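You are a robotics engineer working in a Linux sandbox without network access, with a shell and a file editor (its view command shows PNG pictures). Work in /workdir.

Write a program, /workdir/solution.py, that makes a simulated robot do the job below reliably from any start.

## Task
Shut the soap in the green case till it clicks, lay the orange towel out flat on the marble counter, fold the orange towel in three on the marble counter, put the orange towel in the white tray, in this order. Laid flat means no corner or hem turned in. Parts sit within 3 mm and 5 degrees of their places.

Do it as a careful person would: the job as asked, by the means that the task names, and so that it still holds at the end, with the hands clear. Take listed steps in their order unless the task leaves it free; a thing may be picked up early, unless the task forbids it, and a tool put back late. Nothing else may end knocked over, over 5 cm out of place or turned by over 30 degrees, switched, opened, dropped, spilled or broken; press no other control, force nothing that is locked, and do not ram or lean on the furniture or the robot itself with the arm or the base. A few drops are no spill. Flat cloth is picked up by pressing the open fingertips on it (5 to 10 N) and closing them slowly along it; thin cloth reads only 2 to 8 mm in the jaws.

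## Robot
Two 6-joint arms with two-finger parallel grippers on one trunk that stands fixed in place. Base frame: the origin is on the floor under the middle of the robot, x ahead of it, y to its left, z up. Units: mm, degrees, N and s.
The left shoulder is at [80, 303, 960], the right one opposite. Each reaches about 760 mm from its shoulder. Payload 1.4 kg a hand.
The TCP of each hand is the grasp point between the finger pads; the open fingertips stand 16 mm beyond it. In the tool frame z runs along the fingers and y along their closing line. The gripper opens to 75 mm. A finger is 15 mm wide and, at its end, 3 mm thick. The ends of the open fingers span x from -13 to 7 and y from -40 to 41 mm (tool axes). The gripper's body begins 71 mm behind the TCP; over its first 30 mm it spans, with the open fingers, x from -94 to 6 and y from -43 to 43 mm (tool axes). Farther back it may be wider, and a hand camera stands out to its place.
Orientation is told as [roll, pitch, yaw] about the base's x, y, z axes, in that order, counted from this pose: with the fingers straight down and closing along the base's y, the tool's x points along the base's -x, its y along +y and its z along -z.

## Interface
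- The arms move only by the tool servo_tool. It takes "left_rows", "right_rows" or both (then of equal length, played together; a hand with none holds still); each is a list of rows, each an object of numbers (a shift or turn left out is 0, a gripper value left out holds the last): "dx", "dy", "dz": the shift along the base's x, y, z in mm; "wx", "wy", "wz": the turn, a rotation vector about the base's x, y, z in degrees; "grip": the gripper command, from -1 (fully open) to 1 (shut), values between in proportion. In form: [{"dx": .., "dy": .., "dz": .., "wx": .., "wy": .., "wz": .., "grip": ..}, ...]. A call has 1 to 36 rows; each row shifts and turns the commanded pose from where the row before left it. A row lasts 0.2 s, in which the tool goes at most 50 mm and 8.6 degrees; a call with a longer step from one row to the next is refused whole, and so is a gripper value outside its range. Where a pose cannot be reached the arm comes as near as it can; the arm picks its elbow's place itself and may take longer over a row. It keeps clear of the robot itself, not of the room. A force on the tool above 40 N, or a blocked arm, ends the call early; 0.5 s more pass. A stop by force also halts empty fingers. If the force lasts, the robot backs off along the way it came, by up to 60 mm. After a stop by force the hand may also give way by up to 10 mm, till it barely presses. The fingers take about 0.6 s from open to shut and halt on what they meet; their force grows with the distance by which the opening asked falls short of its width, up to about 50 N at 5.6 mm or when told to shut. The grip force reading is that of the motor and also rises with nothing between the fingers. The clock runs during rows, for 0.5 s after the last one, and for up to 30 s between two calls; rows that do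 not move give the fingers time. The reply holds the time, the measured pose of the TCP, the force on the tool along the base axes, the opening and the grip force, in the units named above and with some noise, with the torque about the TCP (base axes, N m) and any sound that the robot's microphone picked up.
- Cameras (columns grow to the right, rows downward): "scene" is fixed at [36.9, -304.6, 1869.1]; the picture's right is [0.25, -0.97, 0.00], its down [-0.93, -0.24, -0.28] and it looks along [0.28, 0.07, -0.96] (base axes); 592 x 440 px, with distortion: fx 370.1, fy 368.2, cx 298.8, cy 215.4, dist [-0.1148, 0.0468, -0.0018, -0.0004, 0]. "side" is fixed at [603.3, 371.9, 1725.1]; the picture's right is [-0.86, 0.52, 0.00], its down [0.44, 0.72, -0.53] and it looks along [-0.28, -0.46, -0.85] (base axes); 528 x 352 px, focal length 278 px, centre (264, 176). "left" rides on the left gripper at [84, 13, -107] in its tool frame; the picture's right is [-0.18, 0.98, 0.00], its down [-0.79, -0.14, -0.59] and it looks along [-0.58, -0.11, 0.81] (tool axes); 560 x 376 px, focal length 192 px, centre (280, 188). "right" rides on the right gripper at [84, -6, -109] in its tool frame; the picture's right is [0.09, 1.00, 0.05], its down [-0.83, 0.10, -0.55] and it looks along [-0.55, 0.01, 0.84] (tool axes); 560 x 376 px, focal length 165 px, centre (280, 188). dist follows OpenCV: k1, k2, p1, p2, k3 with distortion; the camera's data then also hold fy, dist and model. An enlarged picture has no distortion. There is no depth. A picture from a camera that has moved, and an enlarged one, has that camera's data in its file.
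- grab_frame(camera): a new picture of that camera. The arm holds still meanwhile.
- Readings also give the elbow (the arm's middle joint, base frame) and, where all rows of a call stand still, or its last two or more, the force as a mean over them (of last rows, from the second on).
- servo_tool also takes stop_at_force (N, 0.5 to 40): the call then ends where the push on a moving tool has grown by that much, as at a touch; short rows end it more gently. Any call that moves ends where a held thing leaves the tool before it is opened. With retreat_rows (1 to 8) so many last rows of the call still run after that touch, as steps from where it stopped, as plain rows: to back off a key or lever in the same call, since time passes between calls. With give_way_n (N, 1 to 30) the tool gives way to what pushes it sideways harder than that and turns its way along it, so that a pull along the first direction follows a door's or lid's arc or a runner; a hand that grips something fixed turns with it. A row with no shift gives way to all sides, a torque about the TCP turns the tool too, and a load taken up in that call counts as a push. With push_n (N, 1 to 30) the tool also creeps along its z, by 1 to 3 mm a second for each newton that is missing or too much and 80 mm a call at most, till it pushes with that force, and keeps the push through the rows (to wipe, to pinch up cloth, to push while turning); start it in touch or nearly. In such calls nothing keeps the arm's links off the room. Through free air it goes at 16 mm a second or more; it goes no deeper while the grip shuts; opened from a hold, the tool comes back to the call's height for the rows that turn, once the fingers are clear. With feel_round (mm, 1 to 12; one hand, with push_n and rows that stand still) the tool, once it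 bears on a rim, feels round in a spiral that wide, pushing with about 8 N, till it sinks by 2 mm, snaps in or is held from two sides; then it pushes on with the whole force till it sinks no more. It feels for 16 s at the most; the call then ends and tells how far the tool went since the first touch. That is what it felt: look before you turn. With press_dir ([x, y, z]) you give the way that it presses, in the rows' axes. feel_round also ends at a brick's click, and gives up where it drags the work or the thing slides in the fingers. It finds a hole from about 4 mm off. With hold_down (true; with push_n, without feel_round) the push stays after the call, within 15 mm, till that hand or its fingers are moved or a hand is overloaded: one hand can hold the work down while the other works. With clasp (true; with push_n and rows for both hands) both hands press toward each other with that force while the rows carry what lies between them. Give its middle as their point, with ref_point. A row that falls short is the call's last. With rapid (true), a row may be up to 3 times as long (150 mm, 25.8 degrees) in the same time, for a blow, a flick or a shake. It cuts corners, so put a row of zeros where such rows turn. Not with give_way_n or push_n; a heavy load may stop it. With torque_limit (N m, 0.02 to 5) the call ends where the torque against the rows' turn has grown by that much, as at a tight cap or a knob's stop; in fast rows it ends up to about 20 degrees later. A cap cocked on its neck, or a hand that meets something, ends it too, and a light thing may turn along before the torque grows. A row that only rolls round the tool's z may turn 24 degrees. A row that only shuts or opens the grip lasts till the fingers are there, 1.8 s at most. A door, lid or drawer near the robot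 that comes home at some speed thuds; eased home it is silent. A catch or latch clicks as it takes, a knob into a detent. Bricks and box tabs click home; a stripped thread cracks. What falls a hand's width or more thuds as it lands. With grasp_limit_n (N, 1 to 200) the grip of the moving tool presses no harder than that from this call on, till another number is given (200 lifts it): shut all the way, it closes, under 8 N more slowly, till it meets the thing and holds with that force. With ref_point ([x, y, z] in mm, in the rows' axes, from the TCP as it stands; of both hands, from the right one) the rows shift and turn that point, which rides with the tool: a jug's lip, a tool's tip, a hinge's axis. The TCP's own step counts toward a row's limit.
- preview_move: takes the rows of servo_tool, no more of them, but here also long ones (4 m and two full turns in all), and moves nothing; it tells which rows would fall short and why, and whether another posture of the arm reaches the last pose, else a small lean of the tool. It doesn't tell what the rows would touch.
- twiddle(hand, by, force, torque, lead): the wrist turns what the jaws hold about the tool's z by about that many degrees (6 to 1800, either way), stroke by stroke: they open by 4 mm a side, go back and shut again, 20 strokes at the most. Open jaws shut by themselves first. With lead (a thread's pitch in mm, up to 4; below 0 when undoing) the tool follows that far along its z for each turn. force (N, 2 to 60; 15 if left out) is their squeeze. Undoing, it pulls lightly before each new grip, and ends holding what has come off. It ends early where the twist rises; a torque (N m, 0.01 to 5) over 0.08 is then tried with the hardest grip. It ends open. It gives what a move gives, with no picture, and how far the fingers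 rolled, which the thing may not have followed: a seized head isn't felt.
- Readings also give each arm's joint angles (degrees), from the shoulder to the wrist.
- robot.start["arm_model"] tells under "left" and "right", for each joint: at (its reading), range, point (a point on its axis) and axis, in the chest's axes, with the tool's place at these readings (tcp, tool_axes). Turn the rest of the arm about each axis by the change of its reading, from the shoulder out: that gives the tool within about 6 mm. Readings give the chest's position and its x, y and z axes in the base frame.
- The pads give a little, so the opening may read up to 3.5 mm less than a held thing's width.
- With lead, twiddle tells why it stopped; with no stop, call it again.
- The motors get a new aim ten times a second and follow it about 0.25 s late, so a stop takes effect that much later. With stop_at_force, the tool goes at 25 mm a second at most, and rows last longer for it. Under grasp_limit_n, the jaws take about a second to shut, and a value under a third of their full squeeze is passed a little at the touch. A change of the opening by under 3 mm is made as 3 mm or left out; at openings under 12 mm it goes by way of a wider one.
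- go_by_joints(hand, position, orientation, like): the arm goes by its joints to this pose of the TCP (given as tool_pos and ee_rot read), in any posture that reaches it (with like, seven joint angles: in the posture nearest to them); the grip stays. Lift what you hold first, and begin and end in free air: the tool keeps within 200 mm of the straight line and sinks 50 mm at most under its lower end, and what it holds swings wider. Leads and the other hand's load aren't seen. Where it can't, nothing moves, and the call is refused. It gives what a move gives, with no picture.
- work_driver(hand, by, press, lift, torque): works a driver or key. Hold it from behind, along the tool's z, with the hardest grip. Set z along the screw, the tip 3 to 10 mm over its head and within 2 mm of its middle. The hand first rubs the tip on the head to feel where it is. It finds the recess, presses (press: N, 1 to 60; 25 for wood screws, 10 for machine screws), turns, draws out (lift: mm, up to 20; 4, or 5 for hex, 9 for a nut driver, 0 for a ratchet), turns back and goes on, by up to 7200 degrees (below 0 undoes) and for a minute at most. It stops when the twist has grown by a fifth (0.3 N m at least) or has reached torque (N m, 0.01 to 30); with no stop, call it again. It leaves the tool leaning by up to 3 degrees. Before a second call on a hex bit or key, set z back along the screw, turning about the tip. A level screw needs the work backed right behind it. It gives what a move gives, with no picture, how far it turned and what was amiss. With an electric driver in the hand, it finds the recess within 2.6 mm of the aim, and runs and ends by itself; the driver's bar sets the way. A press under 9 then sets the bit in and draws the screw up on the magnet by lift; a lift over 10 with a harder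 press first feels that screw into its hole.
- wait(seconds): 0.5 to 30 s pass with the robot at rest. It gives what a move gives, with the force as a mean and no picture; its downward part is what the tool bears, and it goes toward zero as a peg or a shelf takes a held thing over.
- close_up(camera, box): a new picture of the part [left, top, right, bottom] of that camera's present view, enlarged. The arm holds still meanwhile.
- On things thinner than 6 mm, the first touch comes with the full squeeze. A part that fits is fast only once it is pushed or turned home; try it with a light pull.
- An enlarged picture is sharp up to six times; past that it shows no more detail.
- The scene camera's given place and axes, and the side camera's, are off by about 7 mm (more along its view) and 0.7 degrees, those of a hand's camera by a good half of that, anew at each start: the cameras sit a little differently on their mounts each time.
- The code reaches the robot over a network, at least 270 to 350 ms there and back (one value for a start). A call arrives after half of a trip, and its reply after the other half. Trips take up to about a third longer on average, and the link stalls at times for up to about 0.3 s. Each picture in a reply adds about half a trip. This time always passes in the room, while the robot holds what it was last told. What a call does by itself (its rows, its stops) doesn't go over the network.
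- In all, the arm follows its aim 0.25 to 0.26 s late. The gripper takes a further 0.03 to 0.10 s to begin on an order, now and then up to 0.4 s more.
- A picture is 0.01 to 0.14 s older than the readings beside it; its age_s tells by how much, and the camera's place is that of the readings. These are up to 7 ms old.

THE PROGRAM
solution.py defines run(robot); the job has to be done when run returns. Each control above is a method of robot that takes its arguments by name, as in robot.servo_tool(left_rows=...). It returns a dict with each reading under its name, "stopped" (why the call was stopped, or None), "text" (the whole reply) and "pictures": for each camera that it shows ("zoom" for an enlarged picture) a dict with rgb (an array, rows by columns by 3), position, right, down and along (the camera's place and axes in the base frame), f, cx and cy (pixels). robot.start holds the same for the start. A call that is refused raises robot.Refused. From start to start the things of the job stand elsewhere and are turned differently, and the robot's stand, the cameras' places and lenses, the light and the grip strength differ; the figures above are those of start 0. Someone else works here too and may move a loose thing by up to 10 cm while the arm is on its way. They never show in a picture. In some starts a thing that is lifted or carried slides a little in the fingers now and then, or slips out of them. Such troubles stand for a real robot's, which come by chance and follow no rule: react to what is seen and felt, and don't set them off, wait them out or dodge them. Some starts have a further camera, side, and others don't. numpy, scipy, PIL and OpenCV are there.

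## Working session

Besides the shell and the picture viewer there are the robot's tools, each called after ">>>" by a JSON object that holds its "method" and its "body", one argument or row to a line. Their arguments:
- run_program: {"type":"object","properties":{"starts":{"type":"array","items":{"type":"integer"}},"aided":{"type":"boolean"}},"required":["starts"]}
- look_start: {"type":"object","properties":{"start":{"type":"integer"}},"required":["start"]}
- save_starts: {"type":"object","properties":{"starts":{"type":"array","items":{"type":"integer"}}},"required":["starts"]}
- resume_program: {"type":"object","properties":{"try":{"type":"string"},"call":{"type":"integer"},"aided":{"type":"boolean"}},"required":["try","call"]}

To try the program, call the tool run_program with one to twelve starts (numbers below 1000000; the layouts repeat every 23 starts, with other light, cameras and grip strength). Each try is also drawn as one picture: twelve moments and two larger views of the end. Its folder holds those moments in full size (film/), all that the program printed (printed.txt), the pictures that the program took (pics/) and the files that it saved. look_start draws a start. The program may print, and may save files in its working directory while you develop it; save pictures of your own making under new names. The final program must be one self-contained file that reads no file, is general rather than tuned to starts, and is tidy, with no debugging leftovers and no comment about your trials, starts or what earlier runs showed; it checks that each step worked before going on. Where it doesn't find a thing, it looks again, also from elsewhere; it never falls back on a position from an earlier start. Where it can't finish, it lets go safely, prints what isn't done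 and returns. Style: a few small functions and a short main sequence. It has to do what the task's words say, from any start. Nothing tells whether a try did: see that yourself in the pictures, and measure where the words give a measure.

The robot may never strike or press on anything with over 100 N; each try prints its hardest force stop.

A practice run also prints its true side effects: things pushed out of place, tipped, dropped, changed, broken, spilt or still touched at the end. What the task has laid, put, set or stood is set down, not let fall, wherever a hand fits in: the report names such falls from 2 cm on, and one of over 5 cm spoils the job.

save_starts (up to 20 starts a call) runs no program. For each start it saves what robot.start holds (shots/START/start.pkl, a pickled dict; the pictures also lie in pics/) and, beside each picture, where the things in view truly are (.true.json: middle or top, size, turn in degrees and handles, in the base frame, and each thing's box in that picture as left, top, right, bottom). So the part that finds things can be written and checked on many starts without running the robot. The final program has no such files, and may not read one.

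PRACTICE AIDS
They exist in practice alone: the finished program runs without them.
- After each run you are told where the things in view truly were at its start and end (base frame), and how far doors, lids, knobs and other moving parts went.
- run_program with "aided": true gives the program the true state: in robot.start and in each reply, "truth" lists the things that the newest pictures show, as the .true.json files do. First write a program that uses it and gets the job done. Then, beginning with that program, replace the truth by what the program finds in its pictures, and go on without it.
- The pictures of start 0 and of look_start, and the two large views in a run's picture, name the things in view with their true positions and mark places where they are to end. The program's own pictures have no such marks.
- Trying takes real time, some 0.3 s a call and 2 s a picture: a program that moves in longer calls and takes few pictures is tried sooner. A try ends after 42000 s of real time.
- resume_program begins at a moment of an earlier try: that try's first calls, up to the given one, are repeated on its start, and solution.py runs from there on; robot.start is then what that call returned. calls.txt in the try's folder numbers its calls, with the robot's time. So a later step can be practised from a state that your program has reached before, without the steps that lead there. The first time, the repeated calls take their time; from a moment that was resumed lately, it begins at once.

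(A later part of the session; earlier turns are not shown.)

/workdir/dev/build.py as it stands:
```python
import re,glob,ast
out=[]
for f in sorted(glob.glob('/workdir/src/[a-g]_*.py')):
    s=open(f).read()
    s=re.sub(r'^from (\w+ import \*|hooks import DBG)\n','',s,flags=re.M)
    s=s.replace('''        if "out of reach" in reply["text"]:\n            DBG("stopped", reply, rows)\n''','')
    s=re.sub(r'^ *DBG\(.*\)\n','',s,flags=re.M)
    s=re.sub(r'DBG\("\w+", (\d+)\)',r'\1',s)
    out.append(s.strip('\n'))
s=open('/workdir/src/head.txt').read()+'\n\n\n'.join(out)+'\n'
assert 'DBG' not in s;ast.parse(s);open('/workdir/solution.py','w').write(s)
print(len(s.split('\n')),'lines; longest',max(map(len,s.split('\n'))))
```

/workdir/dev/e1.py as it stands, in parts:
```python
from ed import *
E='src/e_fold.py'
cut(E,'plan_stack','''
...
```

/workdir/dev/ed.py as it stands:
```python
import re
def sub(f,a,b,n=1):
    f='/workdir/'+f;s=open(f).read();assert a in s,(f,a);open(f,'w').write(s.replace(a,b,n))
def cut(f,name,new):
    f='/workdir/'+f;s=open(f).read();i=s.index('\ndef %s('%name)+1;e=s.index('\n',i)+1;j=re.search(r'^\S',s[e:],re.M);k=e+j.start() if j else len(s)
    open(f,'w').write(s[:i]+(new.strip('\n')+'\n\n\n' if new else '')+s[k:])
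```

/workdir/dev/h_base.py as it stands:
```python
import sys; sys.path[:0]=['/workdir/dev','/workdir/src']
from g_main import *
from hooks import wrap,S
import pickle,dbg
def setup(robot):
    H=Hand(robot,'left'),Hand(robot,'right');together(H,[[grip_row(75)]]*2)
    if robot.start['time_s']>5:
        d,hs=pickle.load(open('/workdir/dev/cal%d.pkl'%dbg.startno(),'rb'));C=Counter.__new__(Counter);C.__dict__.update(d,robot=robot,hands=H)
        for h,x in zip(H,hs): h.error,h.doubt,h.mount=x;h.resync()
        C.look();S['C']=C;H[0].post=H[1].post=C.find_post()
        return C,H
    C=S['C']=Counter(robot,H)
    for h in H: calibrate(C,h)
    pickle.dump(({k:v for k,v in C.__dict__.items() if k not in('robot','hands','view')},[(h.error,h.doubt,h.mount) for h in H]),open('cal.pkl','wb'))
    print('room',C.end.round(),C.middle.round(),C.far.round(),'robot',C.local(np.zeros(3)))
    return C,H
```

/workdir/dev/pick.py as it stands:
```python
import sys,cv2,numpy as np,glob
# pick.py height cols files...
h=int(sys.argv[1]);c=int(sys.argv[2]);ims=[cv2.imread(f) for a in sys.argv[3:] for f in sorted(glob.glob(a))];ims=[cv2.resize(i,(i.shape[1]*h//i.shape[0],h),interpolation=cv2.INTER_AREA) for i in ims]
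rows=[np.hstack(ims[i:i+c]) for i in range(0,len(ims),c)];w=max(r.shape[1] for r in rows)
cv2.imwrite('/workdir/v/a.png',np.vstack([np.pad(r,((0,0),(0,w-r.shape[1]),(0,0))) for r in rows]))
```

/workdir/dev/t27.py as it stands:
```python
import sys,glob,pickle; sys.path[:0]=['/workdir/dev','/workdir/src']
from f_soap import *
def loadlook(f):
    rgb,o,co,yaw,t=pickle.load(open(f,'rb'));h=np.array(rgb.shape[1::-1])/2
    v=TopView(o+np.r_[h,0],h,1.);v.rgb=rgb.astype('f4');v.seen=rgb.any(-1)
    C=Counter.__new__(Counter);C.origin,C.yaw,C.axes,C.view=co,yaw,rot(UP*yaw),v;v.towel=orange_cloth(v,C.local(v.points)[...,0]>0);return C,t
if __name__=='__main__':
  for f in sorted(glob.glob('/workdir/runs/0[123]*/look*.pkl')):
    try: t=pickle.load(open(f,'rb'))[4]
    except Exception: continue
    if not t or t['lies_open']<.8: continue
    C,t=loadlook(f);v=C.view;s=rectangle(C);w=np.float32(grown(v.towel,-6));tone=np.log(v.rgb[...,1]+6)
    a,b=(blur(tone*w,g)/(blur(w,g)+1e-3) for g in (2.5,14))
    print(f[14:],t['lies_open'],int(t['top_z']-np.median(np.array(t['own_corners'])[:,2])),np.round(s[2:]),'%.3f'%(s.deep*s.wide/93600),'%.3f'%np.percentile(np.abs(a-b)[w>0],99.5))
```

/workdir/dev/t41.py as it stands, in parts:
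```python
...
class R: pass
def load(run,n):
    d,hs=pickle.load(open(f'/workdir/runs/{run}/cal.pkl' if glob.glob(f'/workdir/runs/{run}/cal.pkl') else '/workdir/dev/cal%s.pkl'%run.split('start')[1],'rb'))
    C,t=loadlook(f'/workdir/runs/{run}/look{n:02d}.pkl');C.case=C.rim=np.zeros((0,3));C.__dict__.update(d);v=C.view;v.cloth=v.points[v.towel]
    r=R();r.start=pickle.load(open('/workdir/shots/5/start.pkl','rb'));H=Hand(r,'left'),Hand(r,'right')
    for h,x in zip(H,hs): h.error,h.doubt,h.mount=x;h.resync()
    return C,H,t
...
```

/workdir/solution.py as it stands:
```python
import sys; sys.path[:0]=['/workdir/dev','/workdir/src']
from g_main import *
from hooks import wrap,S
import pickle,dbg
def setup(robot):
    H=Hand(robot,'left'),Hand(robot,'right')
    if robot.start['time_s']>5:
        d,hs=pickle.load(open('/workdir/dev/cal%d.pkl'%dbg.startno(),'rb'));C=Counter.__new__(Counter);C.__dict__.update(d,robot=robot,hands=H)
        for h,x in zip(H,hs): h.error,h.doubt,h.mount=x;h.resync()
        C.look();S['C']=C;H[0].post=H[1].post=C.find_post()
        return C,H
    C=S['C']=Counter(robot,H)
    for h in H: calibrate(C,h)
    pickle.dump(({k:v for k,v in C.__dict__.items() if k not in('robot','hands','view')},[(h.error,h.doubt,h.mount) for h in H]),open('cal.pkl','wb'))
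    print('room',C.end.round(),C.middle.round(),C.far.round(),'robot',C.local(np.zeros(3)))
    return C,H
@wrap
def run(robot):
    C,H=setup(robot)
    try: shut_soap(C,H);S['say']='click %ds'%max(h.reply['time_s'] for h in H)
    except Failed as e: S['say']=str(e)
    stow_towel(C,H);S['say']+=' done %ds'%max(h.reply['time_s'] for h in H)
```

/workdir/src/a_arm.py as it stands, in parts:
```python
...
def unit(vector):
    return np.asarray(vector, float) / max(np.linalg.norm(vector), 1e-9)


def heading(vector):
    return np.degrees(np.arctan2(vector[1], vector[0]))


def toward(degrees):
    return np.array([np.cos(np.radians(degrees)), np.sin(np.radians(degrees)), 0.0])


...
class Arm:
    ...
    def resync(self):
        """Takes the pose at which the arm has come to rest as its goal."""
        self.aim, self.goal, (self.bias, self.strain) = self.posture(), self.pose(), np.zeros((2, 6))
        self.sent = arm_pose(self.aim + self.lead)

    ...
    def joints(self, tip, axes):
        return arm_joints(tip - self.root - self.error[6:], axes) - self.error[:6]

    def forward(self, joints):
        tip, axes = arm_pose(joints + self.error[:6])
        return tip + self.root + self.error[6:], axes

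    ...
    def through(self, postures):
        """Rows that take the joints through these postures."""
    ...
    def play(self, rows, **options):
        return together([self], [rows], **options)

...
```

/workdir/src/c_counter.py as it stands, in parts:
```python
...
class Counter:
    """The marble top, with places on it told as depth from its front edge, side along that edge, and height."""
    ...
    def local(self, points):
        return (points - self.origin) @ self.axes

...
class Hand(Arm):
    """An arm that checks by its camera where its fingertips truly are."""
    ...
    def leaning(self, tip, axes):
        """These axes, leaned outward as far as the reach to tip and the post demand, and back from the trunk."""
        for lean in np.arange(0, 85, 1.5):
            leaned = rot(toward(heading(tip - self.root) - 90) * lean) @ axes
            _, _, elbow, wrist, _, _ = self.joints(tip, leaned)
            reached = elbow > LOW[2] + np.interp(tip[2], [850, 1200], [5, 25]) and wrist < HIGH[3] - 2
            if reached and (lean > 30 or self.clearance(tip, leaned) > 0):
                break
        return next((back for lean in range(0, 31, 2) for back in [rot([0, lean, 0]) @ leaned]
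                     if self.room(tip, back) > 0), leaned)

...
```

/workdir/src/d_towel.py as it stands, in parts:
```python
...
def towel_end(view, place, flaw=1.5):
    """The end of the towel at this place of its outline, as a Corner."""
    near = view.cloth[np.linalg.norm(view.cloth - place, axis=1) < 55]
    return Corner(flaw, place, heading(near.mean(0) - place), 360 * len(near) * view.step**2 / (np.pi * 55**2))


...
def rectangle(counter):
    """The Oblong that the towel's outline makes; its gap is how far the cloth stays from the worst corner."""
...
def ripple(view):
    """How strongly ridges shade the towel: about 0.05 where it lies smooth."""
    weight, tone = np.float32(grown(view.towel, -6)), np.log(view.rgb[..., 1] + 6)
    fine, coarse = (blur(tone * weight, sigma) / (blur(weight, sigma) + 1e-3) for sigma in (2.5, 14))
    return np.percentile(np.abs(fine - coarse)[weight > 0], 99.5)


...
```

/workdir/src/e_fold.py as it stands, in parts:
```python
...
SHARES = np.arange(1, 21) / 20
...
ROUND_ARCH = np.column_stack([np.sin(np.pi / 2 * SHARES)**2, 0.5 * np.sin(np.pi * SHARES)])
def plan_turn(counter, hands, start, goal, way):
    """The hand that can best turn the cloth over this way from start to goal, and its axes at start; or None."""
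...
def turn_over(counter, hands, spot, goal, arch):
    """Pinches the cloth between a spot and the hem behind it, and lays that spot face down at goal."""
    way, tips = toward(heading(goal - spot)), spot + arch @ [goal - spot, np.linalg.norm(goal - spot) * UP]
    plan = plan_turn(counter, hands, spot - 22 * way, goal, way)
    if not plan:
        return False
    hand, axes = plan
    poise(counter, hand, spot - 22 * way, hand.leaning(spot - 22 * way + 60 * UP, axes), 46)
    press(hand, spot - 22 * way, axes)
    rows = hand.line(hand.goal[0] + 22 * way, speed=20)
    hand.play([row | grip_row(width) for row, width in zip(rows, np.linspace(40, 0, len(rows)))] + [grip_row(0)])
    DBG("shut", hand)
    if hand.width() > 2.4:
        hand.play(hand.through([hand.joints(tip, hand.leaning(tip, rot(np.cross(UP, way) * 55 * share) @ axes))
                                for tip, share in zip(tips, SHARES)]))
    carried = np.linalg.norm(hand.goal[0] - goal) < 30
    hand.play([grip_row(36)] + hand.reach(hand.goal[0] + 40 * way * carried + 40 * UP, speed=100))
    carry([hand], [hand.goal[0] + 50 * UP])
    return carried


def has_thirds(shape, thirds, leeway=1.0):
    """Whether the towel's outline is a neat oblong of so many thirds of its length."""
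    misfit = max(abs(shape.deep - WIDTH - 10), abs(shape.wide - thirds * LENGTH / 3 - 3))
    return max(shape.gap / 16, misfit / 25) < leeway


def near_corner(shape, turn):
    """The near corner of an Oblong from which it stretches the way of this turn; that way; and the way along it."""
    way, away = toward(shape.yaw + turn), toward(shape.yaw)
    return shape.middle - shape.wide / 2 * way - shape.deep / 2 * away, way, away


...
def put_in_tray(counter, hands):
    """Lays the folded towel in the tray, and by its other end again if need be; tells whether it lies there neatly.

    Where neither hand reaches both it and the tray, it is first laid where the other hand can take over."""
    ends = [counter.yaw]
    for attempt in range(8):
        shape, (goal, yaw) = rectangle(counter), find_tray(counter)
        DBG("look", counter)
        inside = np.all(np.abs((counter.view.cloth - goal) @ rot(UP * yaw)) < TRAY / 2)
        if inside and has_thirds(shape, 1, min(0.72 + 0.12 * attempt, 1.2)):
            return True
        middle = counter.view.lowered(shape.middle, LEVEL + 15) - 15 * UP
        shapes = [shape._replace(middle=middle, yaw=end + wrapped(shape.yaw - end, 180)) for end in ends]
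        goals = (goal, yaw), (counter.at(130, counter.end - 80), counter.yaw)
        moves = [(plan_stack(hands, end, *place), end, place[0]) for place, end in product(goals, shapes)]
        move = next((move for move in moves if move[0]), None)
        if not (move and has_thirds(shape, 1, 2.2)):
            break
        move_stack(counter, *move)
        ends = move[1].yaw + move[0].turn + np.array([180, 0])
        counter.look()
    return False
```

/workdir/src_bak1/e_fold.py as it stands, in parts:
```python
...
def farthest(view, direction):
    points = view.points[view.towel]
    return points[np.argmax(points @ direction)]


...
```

```bash
cd /workdir; grep -n "LOOK d4[5-8]" -A6 runs/088_start132/log.txt | cut -c1-200 | grep -v "^[0-9]*-  |" | head -30; cut -c1-600 runs/088_start132/short.txt | grep -i "reach"; python dev/pick.py 330 3 runs/088_start132/d4[678].png; cat dev/mk.sh; ls runs/088_start132/pics | tail -30 | tr '\n' ' '
```

```text
155:LOOK d45 953s 0.80 198x389 g16 r0.04 0.81 [[-19, -356, -13], [-12, 31, -80], [156, 61, -2], [212, -319, -1]]
156-  smooth 50.0
157-  pinch right at [ 152. -151.] yaw 93 lean 35 err [4.8 3.8 4.5] 3.6 c3 179   | [0.4, -0.4, 6.8] 50
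--
164:LOOK d46 987s 0.98 238x379 g18 r0.06 0.95 [[22, -352, -1], [-28, 12, -45], [185, 66, -2], [265, -310, -2]]
165-  smooth 27.0
166-  pinch left at [175.   2.] yaw 51 lean 40 err [ 3.2 -2.6  4.8] 4.6 c2 66   | [-9.7, 4.0, 8.0] 27
170-slid [  0.9 -10.4   5.5]
--
172:LOOK d47 1016s 1.02 244x393 g4 r0.06 0.98 [[22, -352, -1], [-22, 42, -1], [219, 63, -2], [265, -310, -2]]
173-ns   pinch right at [14. 28.] yaw 0 lean 20 err [3.1 2.5 7.1] 5.3 c1 39 w 5.0
174-
175:LOOK d48 1046s 0.76 241x291 g27 r0.45 0.74 [[12, -337, -1], [-34, -176, 5], [107, -1, -2], [259, -312, -2]]
176-  pinch right at [105. -25.] yaw 47 lean 30 err [4.6 1.7 4.3] 3.3 c2 23 w 5.4
177-Traceback (most recent call last):
178-  File "/workdir/dev/hooks.py", line 28, in run
179-    try: fn(robot)
180-         ~~^^^^^^^
181-  File "solution.py", line 22, in run
left hand out of reach, approached as far as the arm can: row 1 (row 1: the arm is stretched; short by 0.0 mm and 3.0 degrees)
left hand out of reach, approached as far as the arm can: row 1 (row 1: the arm can't take that pose from this posture; short by 0.0 mm and 3.0 degrees)
#!/bin/bash
cat > /workdir/solution.py <<F
import sys; sys.path[:0]=['/workdir/dev','/workdir/src']
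from x_fold import *
@wrap
def run(robot):
    C,H=setup(robot)
    $1
F
575_zoom.json 575_zoom.png 576_zoom.json 576_zoom.png 577_zoom.json 577_zoom.png 578_scene.json 578_scene.png 580_right.json 580_right.png 591_scene.json 591_scene.png 592_zoom.json 592_zoom.png 593_zoom.json 593_zoom.png 594_zoom.json 594_zoom.png 595_zoom.json 595_zoom.png 596_zoom.json 596_zoom.png 597_zoom.json 597_zoom.png 598_zoom.json 598_zoom.png 599_zoom.json 599_zoom.png 601_right.json 601_right.png 
```

View /workdir/v/a.png

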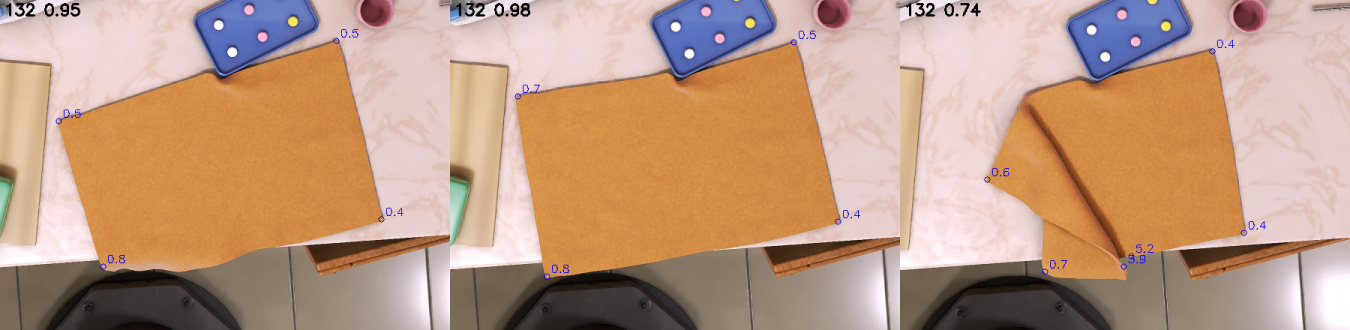

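```bash
cd /workdir; sed -n 508,541p runs/088_start132/calls.txt | tr '\n' ';'; cat dev/dbg.py; cat dev/x_fold.py | head -30; python dev/pick.py 400 3 runs/088_start132/pics/580_right.png runs/088_start132/pics/591_scene.png
```

```text
508 999.9 s servo_tool;509 1001.5 s servo_tool;510 1002.8 s servo_tool;511 1003.9 s servo_tool;512 1004.9 s servo_tool;513 1006.1 s servo_tool;514 1007.4 s servo_tool;515 1010.0 s servo_tool;516 1016.6 s servo_tool;517 1017.0 s grab_frame;518 1017.5 s close_up;519 1018.1 s close_up;520 1018.6 s close_up;521 1019.1 s close_up;522 1019.6 s grab_frame;523 1027.0 s servo_tool;524 1027.3 s grab_frame;525 1028.7 s servo_tool;526 1030.4 s servo_tool;527 1032.7 s servo_tool;528 1037.5 s servo_tool;529 1039.4 s servo_tool;530 1041.8 s servo_tool;531 1046.3 s servo_tool;532 1046.6 s grab_frame;533 1047.2 s close_up;534 1047.7 s close_up;535 1048.1 s close_up;536 1048.7 s close_up;537 1049.3 s grab_frame;538 1056.5 s servo_tool;539 1056.8 s grab_frame;540 1058.4 s servo_tool;541 1059.6 s servo_tool;import numpy as np,cv2,pickle,time
from geo import project
np.set_printoptions(suppress=True,linewidth=200,precision=1)
def things(r):
    T={}
    for t in r.get('truth',[]): T[t['name']+('T' if 'top' in t else '')]=t
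    return T
def zoom(robot,P,mm,cam='scene',cams=None):
    c=(cams or robot.start['pictures'])[cam];u,v=project(c,P);h=mm*c['f']/np.linalg.norm(c['position']-P)
    H,W=c['rgb'].shape[:2]
    return robot.close_up(camera=cam,box=[float(max(0,u-h)),float(max(0,v-h)),float(min(W,u+h)),float(min(H,v+h))])
def extra(r): return {k:v for k,v in r.items() if not k.startswith(('left','right','chest','stopped')) and k not in('text','truth','pictures','time_s','arm_model') and v}
def log(a,tag=''):
    p,R=a.pose()
    print(tag,'t',a.reply['time_s'],'goal',a.goal[0],'err',p-a.goal[0],'F',a.reply.get(a.side+'_mean force',a.reply[a.side+'_contact_force']),'w',a.width(),extra(a.reply) or '')
def tw(r):
    t=things(r).get('orange towel')
    if t: print('   towel',np.array(t['own_corners']).astype(int).tolist(),t['lies_open'],t['top_z'])
    return t
import os
def startno(): return int(os.getcwd().split('start')[-1].split('_')[0])
class CF:
    def __init__(s,T):
        s.o=np.array(T['marble counterT']['top']);s.yaw=T['marble counterT']['yaw']+90;a=np.radians(s.yaw);s.R=np.array([[np.cos(a),-np.sin(a),0],[np.sin(a),np.cos(a),0],[0,0,1]])
    def __call__(s,x,y,z=0): return s.o+s.R@[x,y,z]
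    def inv(s,p): return (np.array(p)-s.o)@s.R
_n=[0]
def draw(view,tag,corners=(),poly=None):
    im=view.rgb.astype('u1').copy()
    if getattr(view,'towel',None) is not None:
        cs,_=cv2.findContours(view.towel.astype('u1'),cv2.RETR_EXTERNAL,cv2.CHAIN_APPROX_NONE)
    if poly is not None: cv2.polylines(im,[view.pixel(poly).round().astype('i4')],True,(0,120,0),1)
    im=np.ascontiguousarray(im.transpose(1,0,2)[::-1,::-1]);H,W=im.shape[:2]
    for c in corners:
        x,y=view.pixel(c[1]);p=(int(W-1-y),int(H-1-x));cv2.circle(im,p,4,(0,0,255),1);cv2.putText(im,'%.1f'%c[0],(p[0]+5,p[1]-5),0,.5,(0,0,255),1)
    cv2.putText(im,f'{startno()} {tag}',(5,20),0,.7,(0,0,0),2)
    _n[0]+=1;cv2.imwrite(f'd{_n[0]:02d}.png',im[...,::-1])
def snap(robot,tag,P=None,mm=330):
    cam='side' if 'side' in robot.start['pictures'] else 'scene'
    r=zoom(robot,P,mm,cam);im=r['pictures']['zoom']['rgb'].copy();cv2.putText(im,f'{startno()} {tag}',(5,20),0,.7,(0,0,0),2)
    _n[0]+=1;cv2.imwrite(f'd{_n[0]:02d}.png',im[...,::-1]);return r
def hsnap(h,tag,m=60):
    im=h.picture(np.array([[0,-30.,0],[0,30,0]]),m)['rgb'].copy();cv2.putText(im,f'{startno()} {tag}',(5,40),0,.7,(0,0,0),2)
    _n[0]+=1;cv2.imwrite(f'd{_n[0]:02d}.png',im[...,::-1])
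from h_base import *
import d_towel,e_fold
def snap(C,tag,P,mm=150,cams=('scene',)):
    for cam in cams:
        if cam in C.robot.start['pictures']:
            r=dbg.zoom(C.robot,P,mm,cam);im=r['pictures']['zoom']['rgb'].copy();cv2.putText(im,tag,(5,25),0,.9,(0,0,255),2);S['k']=S.get('k',0)+1;cv2.imwrite('s%02d.png'%S['k'],im[...,::-1])
def where(C,hs,tag=''):
    t=dbg.things(C.robot.grab_frame(camera='scene')).get('orange towel')
    print('  ',tag,*[C.local(h.pose()[0]).astype(int) for h in hs],'|',*(C.local(np.array(t['own_corners'])).astype(int) if t else []))
def second(C,turn=-90,bare=LENGTH/3+17,height=35):
    view=C.view;way,away=toward(C.yaw+turn),toward(C.yaw)
    near, far = farthest(view, way - away), farthest(view, way + away)
    way, away = toward(heading(far - near) + turn), unit(far - near)
    loose = towel_end(view, farthest(view, -way))
    return loose.place + 42 * toward(loose.inward), far - (bare + 42) * way - 26 * away + height * UP
def over(counter, hands, spot, goal,arc=.65,steps=1,past=0,out=0):
    way, radius = toward(heading(goal - spot)), np.linalg.norm(goal - spot) / 2
    options = [(least_lean(hand, spot - 22 * way, yaw) + abs(skew) + np.linalg.norm(goal - hand.root) / 10, hand, yaw)
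               for hand, skew in product(hands, (0, -15, 15, -30, 30))
               for yaw in [counter.yaw + wrapped(heading(way) + 90 - counter.yaw, 180) + skew]]
    flaw, hand, yaw = min(options, key=lambda option: option[0]);print('spot',counter.local(spot),'goal',counter.local(goal))
    axes, shares = tool_axes(yaw, least_lean(hand, spot - 22 * way, yaw)), np.arange(1, 21) / 20
    poise(counter, hand, spot - 22 * way, axes, 46)
    press(hand, spot - 22 * way)
    rows = hand.line(hand.goal[0] + 22 * way, speed=20)
    hand.play([row | grip_row(width) for row, width in zip(rows, np.linspace(40, 0, len(rows)))] + [grip_row(0)])
    DBG("shut", hand)
    tips = [spot + np.sin(np.pi*share/2)**2 * (goal - spot) + arc * radius * np.sin(np.pi * share) * UP for share in shares]
    postures = [hand.joints(tip, hand.leaning(tip, rot(np.cross(UP, way) * 55 * share) @ rot(UP*past*np.sin(np.pi*share)) @ axes))
                for tip, share in zip(tips, shares)]
```

View /workdir/v/a.png

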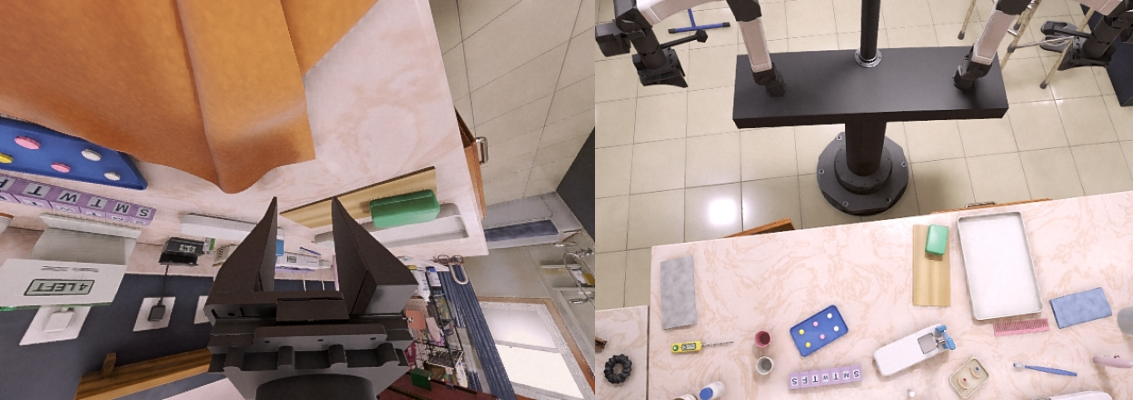

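```bash
cd /workdir/dev; cat t41.py | head -40; cat > t99.py <<'E'
from t41 import *
import e_fold
C,H,t=load('088_start132',20)
view=C.view;view.cloth=view.points[view.towel]
C1,_,_=load('088_start132',19);C1.view.cloth=C1.view.points[C1.view.towel];shape=rectangle(C1);turn=-90;bare=LENGTH/3+17;height=35
corner, way, away = near_corner(shape, turn)
near, far = farthest(view, way - away), farthest(view, way + away)
way, away = toward(heading(far - near) + turn), unit(far - near)
loose = towel_end(view, farthest(view, -way))
spot,goal,arch=loose.place + 42 * toward(loose.inward),far - (bare + 31) * way - 34 * away + height * UP, ROUND_ARCH
way, tips = toward(heading(goal - spot)), spot + arch @ [goal - spot, np.linalg.norm(goal - spot) * UP]
hand,axes = plan_turn(C, H, spot - 22 * way, goal, way)
print(hand.side,C.local(spot),C.local(goal),np.linalg.norm((goal-hand.root)[:2]),np.linalg.norm((goal-H[0].root)[:2]))
for tip, share in zip(tips, SHARES):
    ax=hand.leaning(tip, rot(np.cross(UP, way) * 55 * share) @ axes);q=hand.joints(tip,ax);print(q.round(),(hand.forward(np.clip(q,LOW,HIGH))[0]-tip).round())
hand.through([q]);tip=hand.goal[0]+40*way+40*UP;print(hand.joints(tip,hand.leaning(tip,hand.goal[1])))
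E
python t99.py
```

```text
import sys,glob,pickle; sys.path[:0]=['/workdir/dev','/workdir/src']
from t27 import *
import dbg
class R: pass
def load(run,n):
    d,hs=pickle.load(open(f'/workdir/runs/{run}/cal.pkl' if glob.glob(f'/workdir/runs/{run}/cal.pkl') else '/workdir/dev/cal%s.pkl'%run.split('start')[1],'rb'))
    C,t=loadlook(f'/workdir/runs/{run}/look{n:02d}.pkl');C.case=C.rim=np.zeros((0,3));C.__dict__.update(d);v=C.view;v.cloth=v.points[v.towel]
    r=R();r.start=pickle.load(open('/workdir/shots/5/start.pkl','rb'));H=Hand(r,'left'),Hand(r,'right')
    for h,x in zip(H,hs): h.error,h.doubt,h.mount=x;h.resync()
    return C,H,t
if __name__=='__main__':
  for n in (4,8,13):
    C,H,t=load('052_start27',n);cs=cloth_corners(C.view)
    print(n,[(round(c.flaw,1),C.local(c.place)[:2].round()) for c in cs]);p=hem_pair(C,H,cs)
    print(p and [(round(q.flaw,1),C.local(q.tip).round(),round(q.yaw),q.lean,round(q.turn)) for q in p])
    if not p:
      c=min(cs,key=lambda c:C.local(c.place)@[1,-1,0]);tip=c.place+33*toward(c.inward);h=H[0];print(C.local(tip),C.local(h.root),C.yaw)
      for yaw in heading(tip-h.root)+np.arange(-110,111,10):
        l=least_lean(h,tip,yaw);print(round(yaw),l,l<99 and crowding(C,tip,yaw,l),end='; ')
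right [119.4 -41.    0. ] [ 208.5 -138.8   35. ] 666.7398912377853 772.1439572383191
[23. 73. 36. 42. 13. 17.] [-0. -0.  0.]
[22. 72. 36. 43. 16. 17.] [-0. -0.  0.]
[21. 69. 41. 39. 19. 17.] [0. 0. 0.]
[20. 69. 38. 41. 22. 17.] [-0.  0.  0.]
[18. 67. 41. 39. 25. 17.] [ 0. -0.  0.]
[17. 69. 36. 42. 28. 17.] [-0. -0.  0.]
[15. 69. 36. 41. 31. 18.] [ 0.  0. -0.]
[14. 69. 35. 40. 34. 18.] [0. 0. 0.]
[12. 68. 40. 34. 38. 19.] [ 0. -0.  0.]
[10. 69. 37. 34. 41. 20.] [ 0.  0. -0.]
[ 9. 69. 40. 30. 44. 20.] [-0. -0.  0.]
[ 8. 72. 35. 30. 48. 21.] [0. 0. 0.]
[ 6. 73. 36. 26. 51. 22.] [0. 0. 0.]
[ 5. 74. 36. 22. 54. 22.] [ 0. -0.  0.]
[ 4. 76. 36. 19. 57. 23.] [0. 0. 0.]
[ 3. 77. 39. 11. 61. 23.] [ 0. -0.  0.]
[ 2. 80. 36.  7. 64. 23.] [-0.  0.  0.]
[ 1. 83. 37. -1. 67. 22.] [0. 0. 0.]
[  1.  86.  37. -13.  70.  19.] [-0. -0.  0.]
[  0.  94.  34. -39.  74.   9.] [-0.  0.  0.]
[ -1.5 105.7  29.  204.8  60.1 -19.4]
```

```bash
cd /workdir/dev; cat > /tmp/e.py <<'E'
from ed import *
sub('src/c_counter.py','''        for lean in np.arange(0, 85, 1.5):
            leaned = rot(toward(heading(tip - self.root) - 90) * lean) @ axes
''','''        outward = toward(heading(tip - self.root))
        for lean in np.arange(0, 0.95 * np.degrees(np.arccos(axes[:, 2] @ outward)), 1.5):
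            leaned = rot(unit(np.cross(axes[:, 2], outward)) * lean) @ axes
''')
E
PYTHONPATH=. python /tmp/e.py; python t99.py | tail -12; cat t48.py | head -30; ls cal*.pkl ../runs/*/cal.pkl | sed 's/.*start//;s/cal//g;s/.pkl//;s/\///' | sort -un | tr '\n' ' '
```

```text
[11. 69. 36. 36. 34.  5.] [0. 0. 0.]
[10. 69. 38. 32. 35.  3.] [-0. -0.  0.]
[ 9. 68. 41. 28. 37. -0.] [-0.  0.  0.]
[ 8. 71. 37. 28. 39. -2.] [-0. -0.  0.]
[ 7. 70. 40. 22. 40. -6.] [ 0. -0.  0.]
[ 6. 73. 38. 21. 42. -8.] [0. 0. 0.]
[  5.  75.  36.  20.  44. -11.] [ 0.  0. -0.]
[  4.  75.  41.  12.  44. -15.] [0. 0. 0.]
[  3.  77.  41.   8.  46. -19.] [ 0.  0. -0.]
[  3.  81.  36.  10.  48. -22.] [0. 0. 0.]
[  2.  82.  37.   4.  49. -26.] [ 0. -0.  0.]
[  0.2  79.6  36.6   0.8  45.4 -30.2]
from t44 import *
import pickle,collections,sys
from multiprocessing import Pool
posts=pickle.load(open('posts.pkl','rb'));F=f_soap
LAY={l:parts(l) for l in range(23)};CF={s:dbg.CF(truth(s)) for s in range(60)}
def sim(a):
    l,s=a;c0,*ps=LAY[l];c=CF[s];g=np.random.default_rng(l*100+s);j=l!=s%23;off=j*np.r_[g.uniform(0,40),g.uniform(-60,60),0]
    b,so,ca,li=[Part(p.shape,c(*c0.inv(p.foot))+off+j*np.r_[g.normal(0,2,2),0],rot(UP*j*g.normal(0,3))@c.R@c0.R.T@p.axes) for p in ps];W={SOAP:so,CASE:ca,LID:li};log=[]
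    for h in H: h.post=np.array([c(*q) for q in posts[l][s%len(posts[l])]])+off
    def put(part,new):
        if part.shape is CASE and covers(W[CASE],W[SOAP].foot,0): W[SOAP]=raised(new,4)._replace(shape=SOAP)
        W[part.shape]=new._replace(shape=part.shape)
    N={SOAP:'s',CASE:'c',LID:'l'}
    F.look_for_soap=lambda *a:(b,W[SOAP],W[CASE],W[LID])
    def mv(C,plan,lift): log.append('MK'[abs(plan.hold[1][0,1])>.1 and 1 or 0]+N[plan.part.shape]+str(reach_for(plan.hand,plan.part,plan.hold,3)[2]));put(plan.part,plan.place)
    def sl(C,h,board,part,top,goal): log.append('S'+N[part.shape]);put(part,part._replace(foot=np.r_[goal[:2],part.foot[2]]))
    def ps_(C,plan): log.append('in%d'%reach_for(plan.hand,plan.part,plan.hold,3)[2]);W[SOAP]=raised(W[CASE],4)._replace(shape=SOAP);return True
    def pl(C,plan,e): log.append('on%d'%reach_for(plan.hand,plan.part,plan.hold,3)[2]);return True
    F.move_part,F.slide_part,F.put_soap_in,F.put_lid_on,F.lies_inside=mv,sl,ps_,pl,lambda *a:True
    try: F.shut_soap(None,H)
    except Failed as e: log.append('FAIL')
    return l,s,' '.join(log)
if __name__=='__main__':
    far=[s for s in CF if CF[s].inv([60,0,765])[0]<-450]
    print([(s,(CF[s].inv([60,0,765])+[97,0,0])[:2].round().tolist()) for s in far])
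    R_=Pool(2).map(sim,[(s%23,s) for s in range(60)]+[(l,s) for l in range(23) for s in far])
    print('; '.join(f'{s}:{x}' for l,s,x in R_[:60] if x!='in0 on0'))
    print(len(R_)-60,[(l,s,x[:40]) for l,s,x in R_[60:] if 'FAIL' in x]);print(collections.Counter(w for *_,x in R_[60:] for w in x.split()))
2 3 5 6 7 10 11 13 14 15 18 19 20 22 26 27 30 40 45 115 116 117 120 121 123 124 126 127 132 133 134 135 136 137 138 139 140 141 
```

```bash
cd /workdir/dev; cat > t100.py <<'E'
from t41 import *
import re
CAL={}
for f in sorted(glob.glob('/workdir/runs/0[5-9]*/cal.pkl')): CAL[int(re.findall(r'start(\d+)',f)[0])]=f
ST=pickle.load(open('/workdir/shots/5/start.pkl','rb'))
def stand(s):
    d,hs=pickle.load(open(CAL[s],'rb'));C=Counter.__new__(Counter);C.__dict__.update(d);r=R();r.start=ST;H=Hand(r,'left'),Hand(r,'right')
    for h,x in zip(H,hs): h.error,h.doubt,h.mount=x;h.resync()
    C.hands=H;return C,H
PTS=np.array([[-94,43,-87],[-94,-43,-87],[6,43,-87],[6,-43,-87],[105,25,-125],[105,-25,-125],[115,25,-160],[115,-25,-160]])
if __name__=='__main__':
 for s in CAL:
    C,H=stand(s)
    if not hasattr(C,'far'): continue
    mid=min(C.middle,C.end-65-160);out=[]
    for turn,wide,bare,height,left in((-90,390,147,35,mid+195),(90,263,4,45,mid-195)):
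        way,away=toward(C.yaw+turn),toward(C.yaw);corner=C.at(C.far-245,left)
        for spot,goal,arch in((corner+40*way+15*away,corner+(wide-bare-50)*way+5*away+height*UP,LOW_ARCH),(corner+70*way+150*away,corner+240*away+(wide-bare-31)*way-34*away+height*UP,ROUND_ARCH)):
            w, tips = toward(heading(goal - spot)), spot + arch @ [goal - spot, np.linalg.norm(goal - spot) * UP]
            p=plan_turn(C,H,spot-22*w,goal,w)
            if not p: out.append('none');continue
            h,axes=p;Q=[h.joints(tip,h.leaning(tip,rot(np.cross(UP,w)*55*sh)@axes)) for tip,sh in zip(tips,SHARES)];h.through(Q);tip=h.goal[0]+40*w+40*UP;ax=h.goal[1];Q.append(h.joints(tip,h.leaning(tip,ax)))
            low=min((t+PTS@a.T)[:,2].min() for t,a in map(h.forward,np.clip(Q,LOW,HIGH)))-765
            out.append('%s d%d tilt%d low%d j%d'%(h.side[0],np.linalg.norm((goal-h.root)[:2]),np.degrees(np.arccos(-ax[2,2])),low,np.abs(np.diff(Q,axis=0)).max()))
    if C.local(np.zeros(3))[0]<-370: print(s,C.local(np.zeros(3))[:2].round(),round(C.end-C.local(np.zeros(3))[1]),' | '.join(out))
E
python t100.py
```

```text
27 [-375.   52.] -68 r d357 tilt54 low49 j15 | r d558 tilt58 low40 j6 | r d358 tilt54 low59 j9 | r d560 tilt58 low48 j5
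15 [-443.   20.] -37 r d413 tilt54 low49 j15 | r d612 tilt61 low32 j6 | r d414 tilt54 low59 j6 | r d616 tilt60 low37 j7
45 [-408.  -52.] 57 r d330 tilt55 low49 j19 | r d518 tilt56 low46 j5 | r d335 tilt54 low60 j7 | r d530 tilt50 low61 j9
116 [-453.   46.] 125 l d535 tilt48 low48 j9 | l d697 tilt69 low-19 j9 | r d463 tilt53 low63 j5 | r d655 tilt67 low7 j7
127 [-408.   48.] 115 l d527 tilt46 low52 j8 | l d685 tilt67 low-12 j9 | r d441 tilt52 low63 j5 | r d632 tilt63 low18 j8
30 [-380.  -13.] -137 r d310 tilt55 low49 j7 | r d511 tilt51 low55 j5 | r d308 tilt55 low59 j17 | r d505 tilt55 low58 j5
132 [-484.   39.] 54 r d457 tilt57 low45 j14 | r d648 tilt67 low16 j7 | r d460 tilt54 low60 j6 | r d659 tilt67 low13 j8
137 [-414.  -50.] 55 r d336 tilt55 low49 j18 | r d525 tilt56 low46 j5 | r d341 tilt54 low60 j6 | r d537 tilt50 low61 j8
140 [-370.   37.] -129 r d348 tilt54 low49 j6 | r d550 tilt57 low37 j7 | r d346 tilt55 low59 j15 | r d545 tilt59 low51 j6
```

```bash
cd /workdir/dev; sed -i 's/h,axes=p;Q=/h,axes=p;ro=np.interp(np.linalg.norm(goal-h.root),[620,720],[55,20]);Q=/; s/\*55\*sh/*ro*sh/' t100.py; python t100.py | egrep "^(15|116|127|132) "
```

```text
15 [-443.   20.] -37 r d413 tilt54 low49 j15 | r d612 tilt57 low37 j6 | r d414 tilt54 low59 j6 | r d616 tilt57 low42 j6
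116 [-453.   46.] 125 l d535 tilt48 low48 j9 | l d697 tilt56 low14 j10 | r d463 tilt53 low63 j5 | r d655 tilt58 low20 j6
127 [-408.   48.] 115 l d527 tilt46 low52 j8 | l d685 tilt55 low16 j6 | r d441 tilt52 low63 j5 | r d632 tilt57 low27 j8
132 [-484.   39.] 54 r d457 tilt57 low45 j14 | r d648 tilt56 low27 j5 | r d460 tilt54 low60 j6 | r d659 tilt56 low27 j8
```

```bash
cd /workdir/dev; cat > /tmp/e.py <<'E'
from ed import *
sub('src/e_fold.py','''        hand.play(hand.through([hand.joints(tip, hand.leaning(tip, rot(np.cross(UP, way) * 55 * share) @ axes))
''','''        roll = np.cross(UP, way) * np.interp(np.linalg.norm(goal - hand.root), [620, 720], [55, 20])
        hand.play(hand.through([hand.joints(tip, hand.leaning(tip, rot(roll * share) @ axes))
''')
E
PYTHONPATH=. python /tmp/e.py; cp ../runs/088_start132/cal.pkl cal132.pkl; cat h_base.py | head; ./mk.sh "S['tries']=8;S['rounds']=1;stow_towel(C,H)"
```

```text
import sys; sys.path[:0]=['/workdir/dev','/workdir/src']
from g_main import *
from hooks import wrap,S
import pickle,dbg
def setup(robot):
    H=Hand(robot,'left'),Hand(robot,'right');together(H,[[grip_row(75)]]*2)
    if robot.start['time_s']>5:
        d,hs=pickle.load(open('/workdir/dev/cal%d.pkl'%dbg.startno(),'rb'));C=Counter.__new__(Counter);C.__dict__.update(d,robot=robot,hands=H)
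        for h,x in zip(H,hs): h.error,h.doubt,h.mount=x;h.resync()
        C.look();S['C']=C;H[0].post=H[1].post=C.find_post()
```

>>> {"method": "resume_program", "body": {
  "try": "088_start132",
  "call": 516,
  "aided": true
}}

```text
start 132: the program ran to its end; ended at 1248 s after 131 calls; force stops 0; side effects: none; picture: runs/089_start132/film.png
truly, at the start (base frame, mm): green soap case middle [608.0, 184.0, 775.0], turned -1.0 degrees; small soap cake middle [540.0, 119.0, 777.0], turned 0.0 degrees; soap case lid middle [695.0, 97.0, 776.0], turned 54.0 degrees; orange towel middle [672.0, -422.0, 779.0], its own corners [[646.0, -325.0, 763.0], [752.0, -433.0, 762.0], [823.0, -463.0, 775.0], [539.0, -485.0, 764.0]], 35% lying open; marble counter top [629.0, 181.0, 760.0], turned -86.0 degrees; white tray top [635.0, 350.0, 764.0], turned 3.0 degrees
truly, at the end (base frame, mm): green soap case middle [556.0, 170.0, 775.0], turned 75.0 degrees; soap case lid middle [556.0, 170.0, 788.0], turned 75.0 degrees; orange towel middle [645.0, 338.0, 775.0], its own corners [[532.0, 376.0, 782.0], [538.0, 291.0, 773.0], [766.0, 292.0, 774.0], [748.0, 403.0, 790.0]], 35% lying open; marble counter top [629.0, 181.0, 760.0], turned -86.0 degrees; white tray top [635.0, 350.0, 764.0], turned 3.0 degrees
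truly, parts that move: top hearing drawer slides from 0 (shut) to 380 (open) mm: 0 at the start, 0 to 0 on the way, 0 at the end; crusher lever turns from 0 (shut) to 80 (open) degrees: 80 at the start, 80 to 80 on the way, 80 at the end; sunday lid turns from 0 (shut) to 115 (open) degrees: -0 at the start, -0 to -0 on the way, -0 at the end; monday lid turns from 0 (shut) to 115 (open) degrees: -0 at the start, -0 to -0 on the way, -0 at the end; tuesday lid turns from 0 (shut) to 115 (open) degrees: -0 at the start, -0 to -0 on the way, -0 at the end; wednesday lid turns from 0 (shut) to 115 (open) degrees: -0 at the start, -0 to -0 on the way, -0 at the end; thursday lid turns from 0 (shut) to 115 (open) degrees: -0 at the start, -0 to -0 on the way, -0 at the end; friday lid turns from 0 (shut) to 115 (open) degrees: -0 at the start, -0 to -0 on the way, -0 at the end
[1.02, 0.75, 0.7, 0.43, 0.37, 0.38, 0.37]
```

```bash
cd /workdir; python dev/pick.py 230 6 runs/089_start132/d0[2-7].png $(for s in 133 138 139 140 141; do ls runs/088_start$s/d*.png | tail -1; done); python dev/build.py
```

```text
1718 lines; longest 120
```

View /workdir/v/a.png

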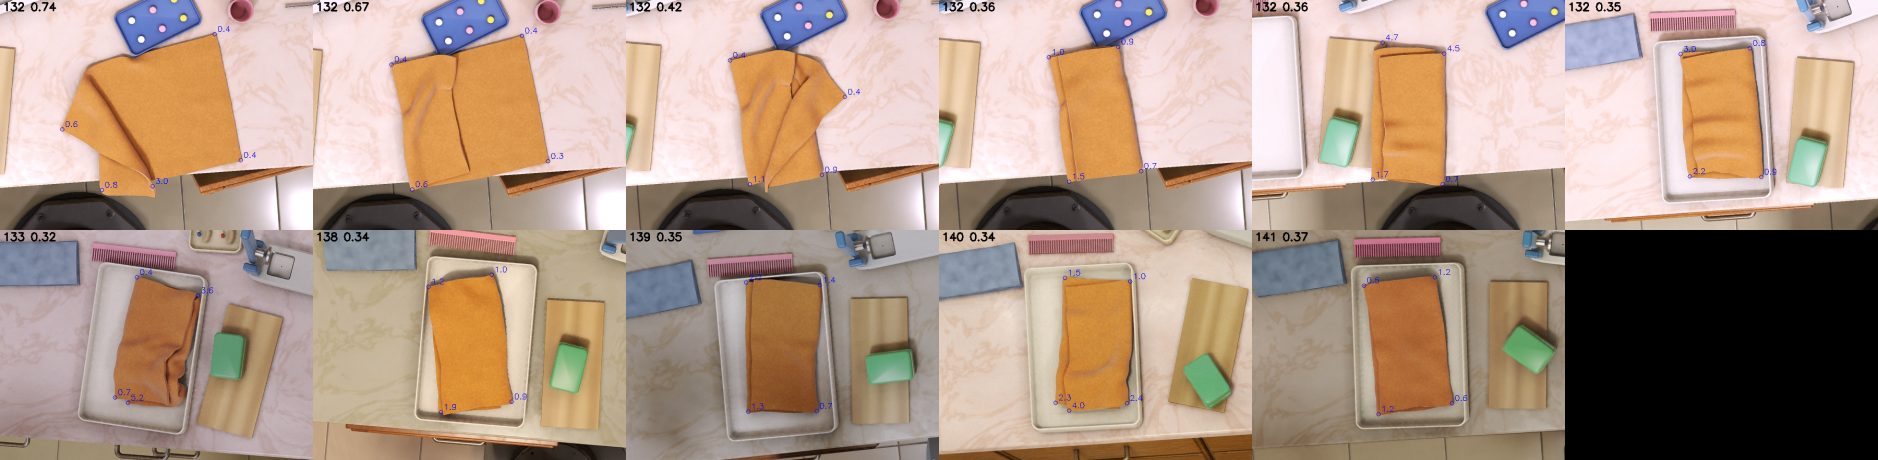

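```bash
cd /workdir; tail -14 runs/088_start133/log.txt | cut -c1-220; for s in 138 139 140 141; do grep LOOK runs/088_start$s/log.txt | tail -3 | cut -c1-50; done; python dev/pick.py 400 3 $(ls runs/088_start133/d*.png | tail -3)
```

```text
LOOK d27 509s 0.45 227x186 g36 r0.40 0.45 [[236, -190, 14], [127, -295, -1], [-11, -99, 22], [16, -190, 5]]
  pinch right at [ 119. -284.] yaw -32 lean 0 err [-1.2 -2.   3.9] 8.8 c1 14 w 3.8

LOOK d28 536s 0.36 247x135 g4 r0.23 0.36 [[244, -188, 8], [230, -85, 24], [0, -90, 22], [16, -191, 5]]
  pleat 0.013
tray [196.5 320.   25. ] -8.75 0.032
  pinch left at [  59. -146.] yaw -95 lean 5 err [-1.   1.5  2.8] 6.2 c3 62 w 10.4
tray [199.  319.8  25. ] -8.75 0.02

LOOK d29 582s 0.31 216x132 g16 r0.26 0.31 [[306, 281, 8], [301, 362, 24], [98, 386, 4], [106, 287, 9]]
ns   pinch left at [251. 303.] yaw -101 lean 0 err [ 1.4 -0.8  4.2] 4.8 c0 60 w 11.6
tray [196.5 320.   25. ] -8.75 0.021

LOOK d30 626s 0.32 230x131 g9 r0.41 0.32 [[66, 361, 9], [70, 277, 25], [286, 244, 23], [280, 357, 9]]
LOOK d41 1043s 0.43 246x164 g21 r0.47 0.41 [[-6, -
LOOK d42 1071s 0.38 258x137 g3 r0.17 0.36 [[-6, -3
LOOK d43 1116s 0.37 251x137 g6 r0.08 0.34 [[64, 84
LOOK d34 784s 0.43 232x175 g33 r0.26 0.43 [[113, -
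LOOK d35 813s 0.35 247x131 g6 r0.14 0.35 [[235, -2
LOOK d36 858s 0.37 251x137 g4 r0.17 0.35 [[342, 44
LOOK d59 682s 0.37 258x135 g6 r0.16 0.35 [[233, -3
LOOK d60 728s 0.37 253x136 g6 r0.13 0.35 [[250, -2
LOOK d61 775s 0.36 247x134 g9 r0.12 0.34 [[294, 11
LOOK d48 1015s 0.46 243x178 g27 r0.34 0.44 [[104, 
LOOK d49 1045s 0.39 250x144 g4 r0.20 0.36 [[232, -
LOOK d50 1089s 0.38 252x141 g5 r0.07 0.37 [[289, 4
```

View /workdir/v/a.png

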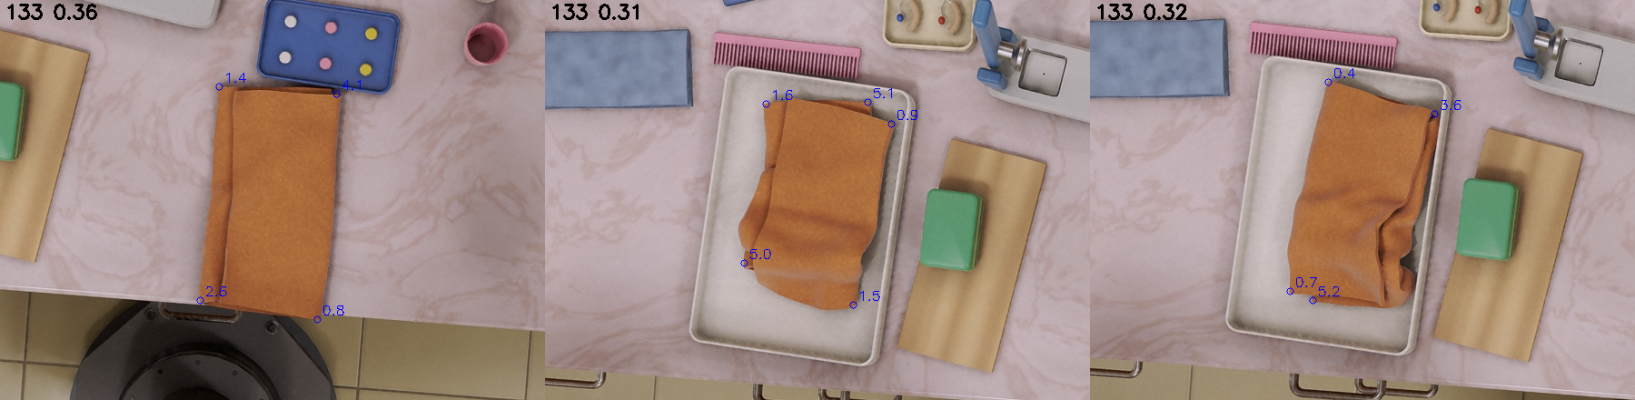

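```bash
cd /workdir; python - <<'E'
import glob,re
for f in sorted(glob.glob('runs/0[6-9]*/log.txt')):
    L=open(f).read().split('\n');o=[];seen=False
    for l in L:
        if l.startswith('tray'): seen=True
        m=re.match(r'LOOK d(\d+) \d+s (\S+) (\S+) g(\d+) r(\S+)',l)
        if m and seen: o.append(f'{m[3]} g{m[4]} r{m[5]}')
    if o: print(f[5:-8].replace('_start',':'),' | '.join(o[:4]))
E
```

```text
062:120 259x136 g8 r0.14 | 266x134 g8 r0.13
063:120 259x136 g8 r0.15 | 265x134 g7 r0.13 | 240x137 g6 r0.13 | 257x139 g6 r0.17
064:120 259x136 g8 r0.15 | 264x137 g6 r0.13 | 249x136 g6 r0.12 | 246x137 g5 r0.10
065:121 251x138 g7 r0.13 | 253x140 g7 r0.23
066:121 251x138 g7 r0.13 | 234x136 g13 r0.21
067:121 251x138 g7 r0.13 | 252x136 g11 r0.20 | 218x131 g6 r0.24 | 249x135 g5 r0.18
068:121 251x138 g7 r0.13 | 249x139 g8 r0.21 | 248x133 g7 r0.27 | 249x137 g6 r0.20
069:121 251x138 g7 r0.13 | 230x129 g15 r0.23 | 255x138 g9 r0.24
070:121 251x138 g7 r0.13 | 210x135 g11 r0.32 | 247x141 g10 r0.20
071:121 251x138 g7 r0.13 | 249x134 g14 r0.22
072:121 251x138 g7 r0.13 | 253x136 g13 r0.28 | 244x132 g6 r0.42 | 229x130 g4 r0.28
073:120 259x136 g8 r0.14 | 258x134 g9 r0.15 | 258x135 g6 r0.13 | 258x134 g8 r0.14
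085:132 254x131 g13 r0.19 | 243x137 g9 r0.31
085:134 253x134 g5 r0.31
085:135 241x145 g12 r0.18
085:136 247x137 g7 r0.15 | 255x133 g5 r0.19
085:137 261x137 g12 r0.17 | 256x140 g13 r0.18
088:133 216x132 g16 r0.26 | 230x131 g9 r0.41
088:138 251x137 g6 r0.08
088:139 251x137 g4 r0.17
088:140 253x136 g6 r0.13 | 247x134 g9 r0.12
088:141 252x141 g5 r0.07
089:132 257x138 g8 r0.32 | 242x143 g8 r0.17
```

```bash
cd /workdir/dev; cat > /tmp/e.py <<'E'
from ed import *
sub('src/e_fold.py','''        if inside and has_thirds(shape, 1, min(0.72 + 0.12 * attempt, 1.2)):
''','''        leeway = min(0.72 + 0.12 * attempt, 1.2)
        if inside and has_thirds(shape, 1, leeway) and ripple(counter.view) < 0.38 * leeway:
''')
E
PYTHONPATH=. python /tmp/e.py; cd ..; python dev/build.py; grep -c DBG solution.py
```

```text
1719 lines; longest 120
0
```

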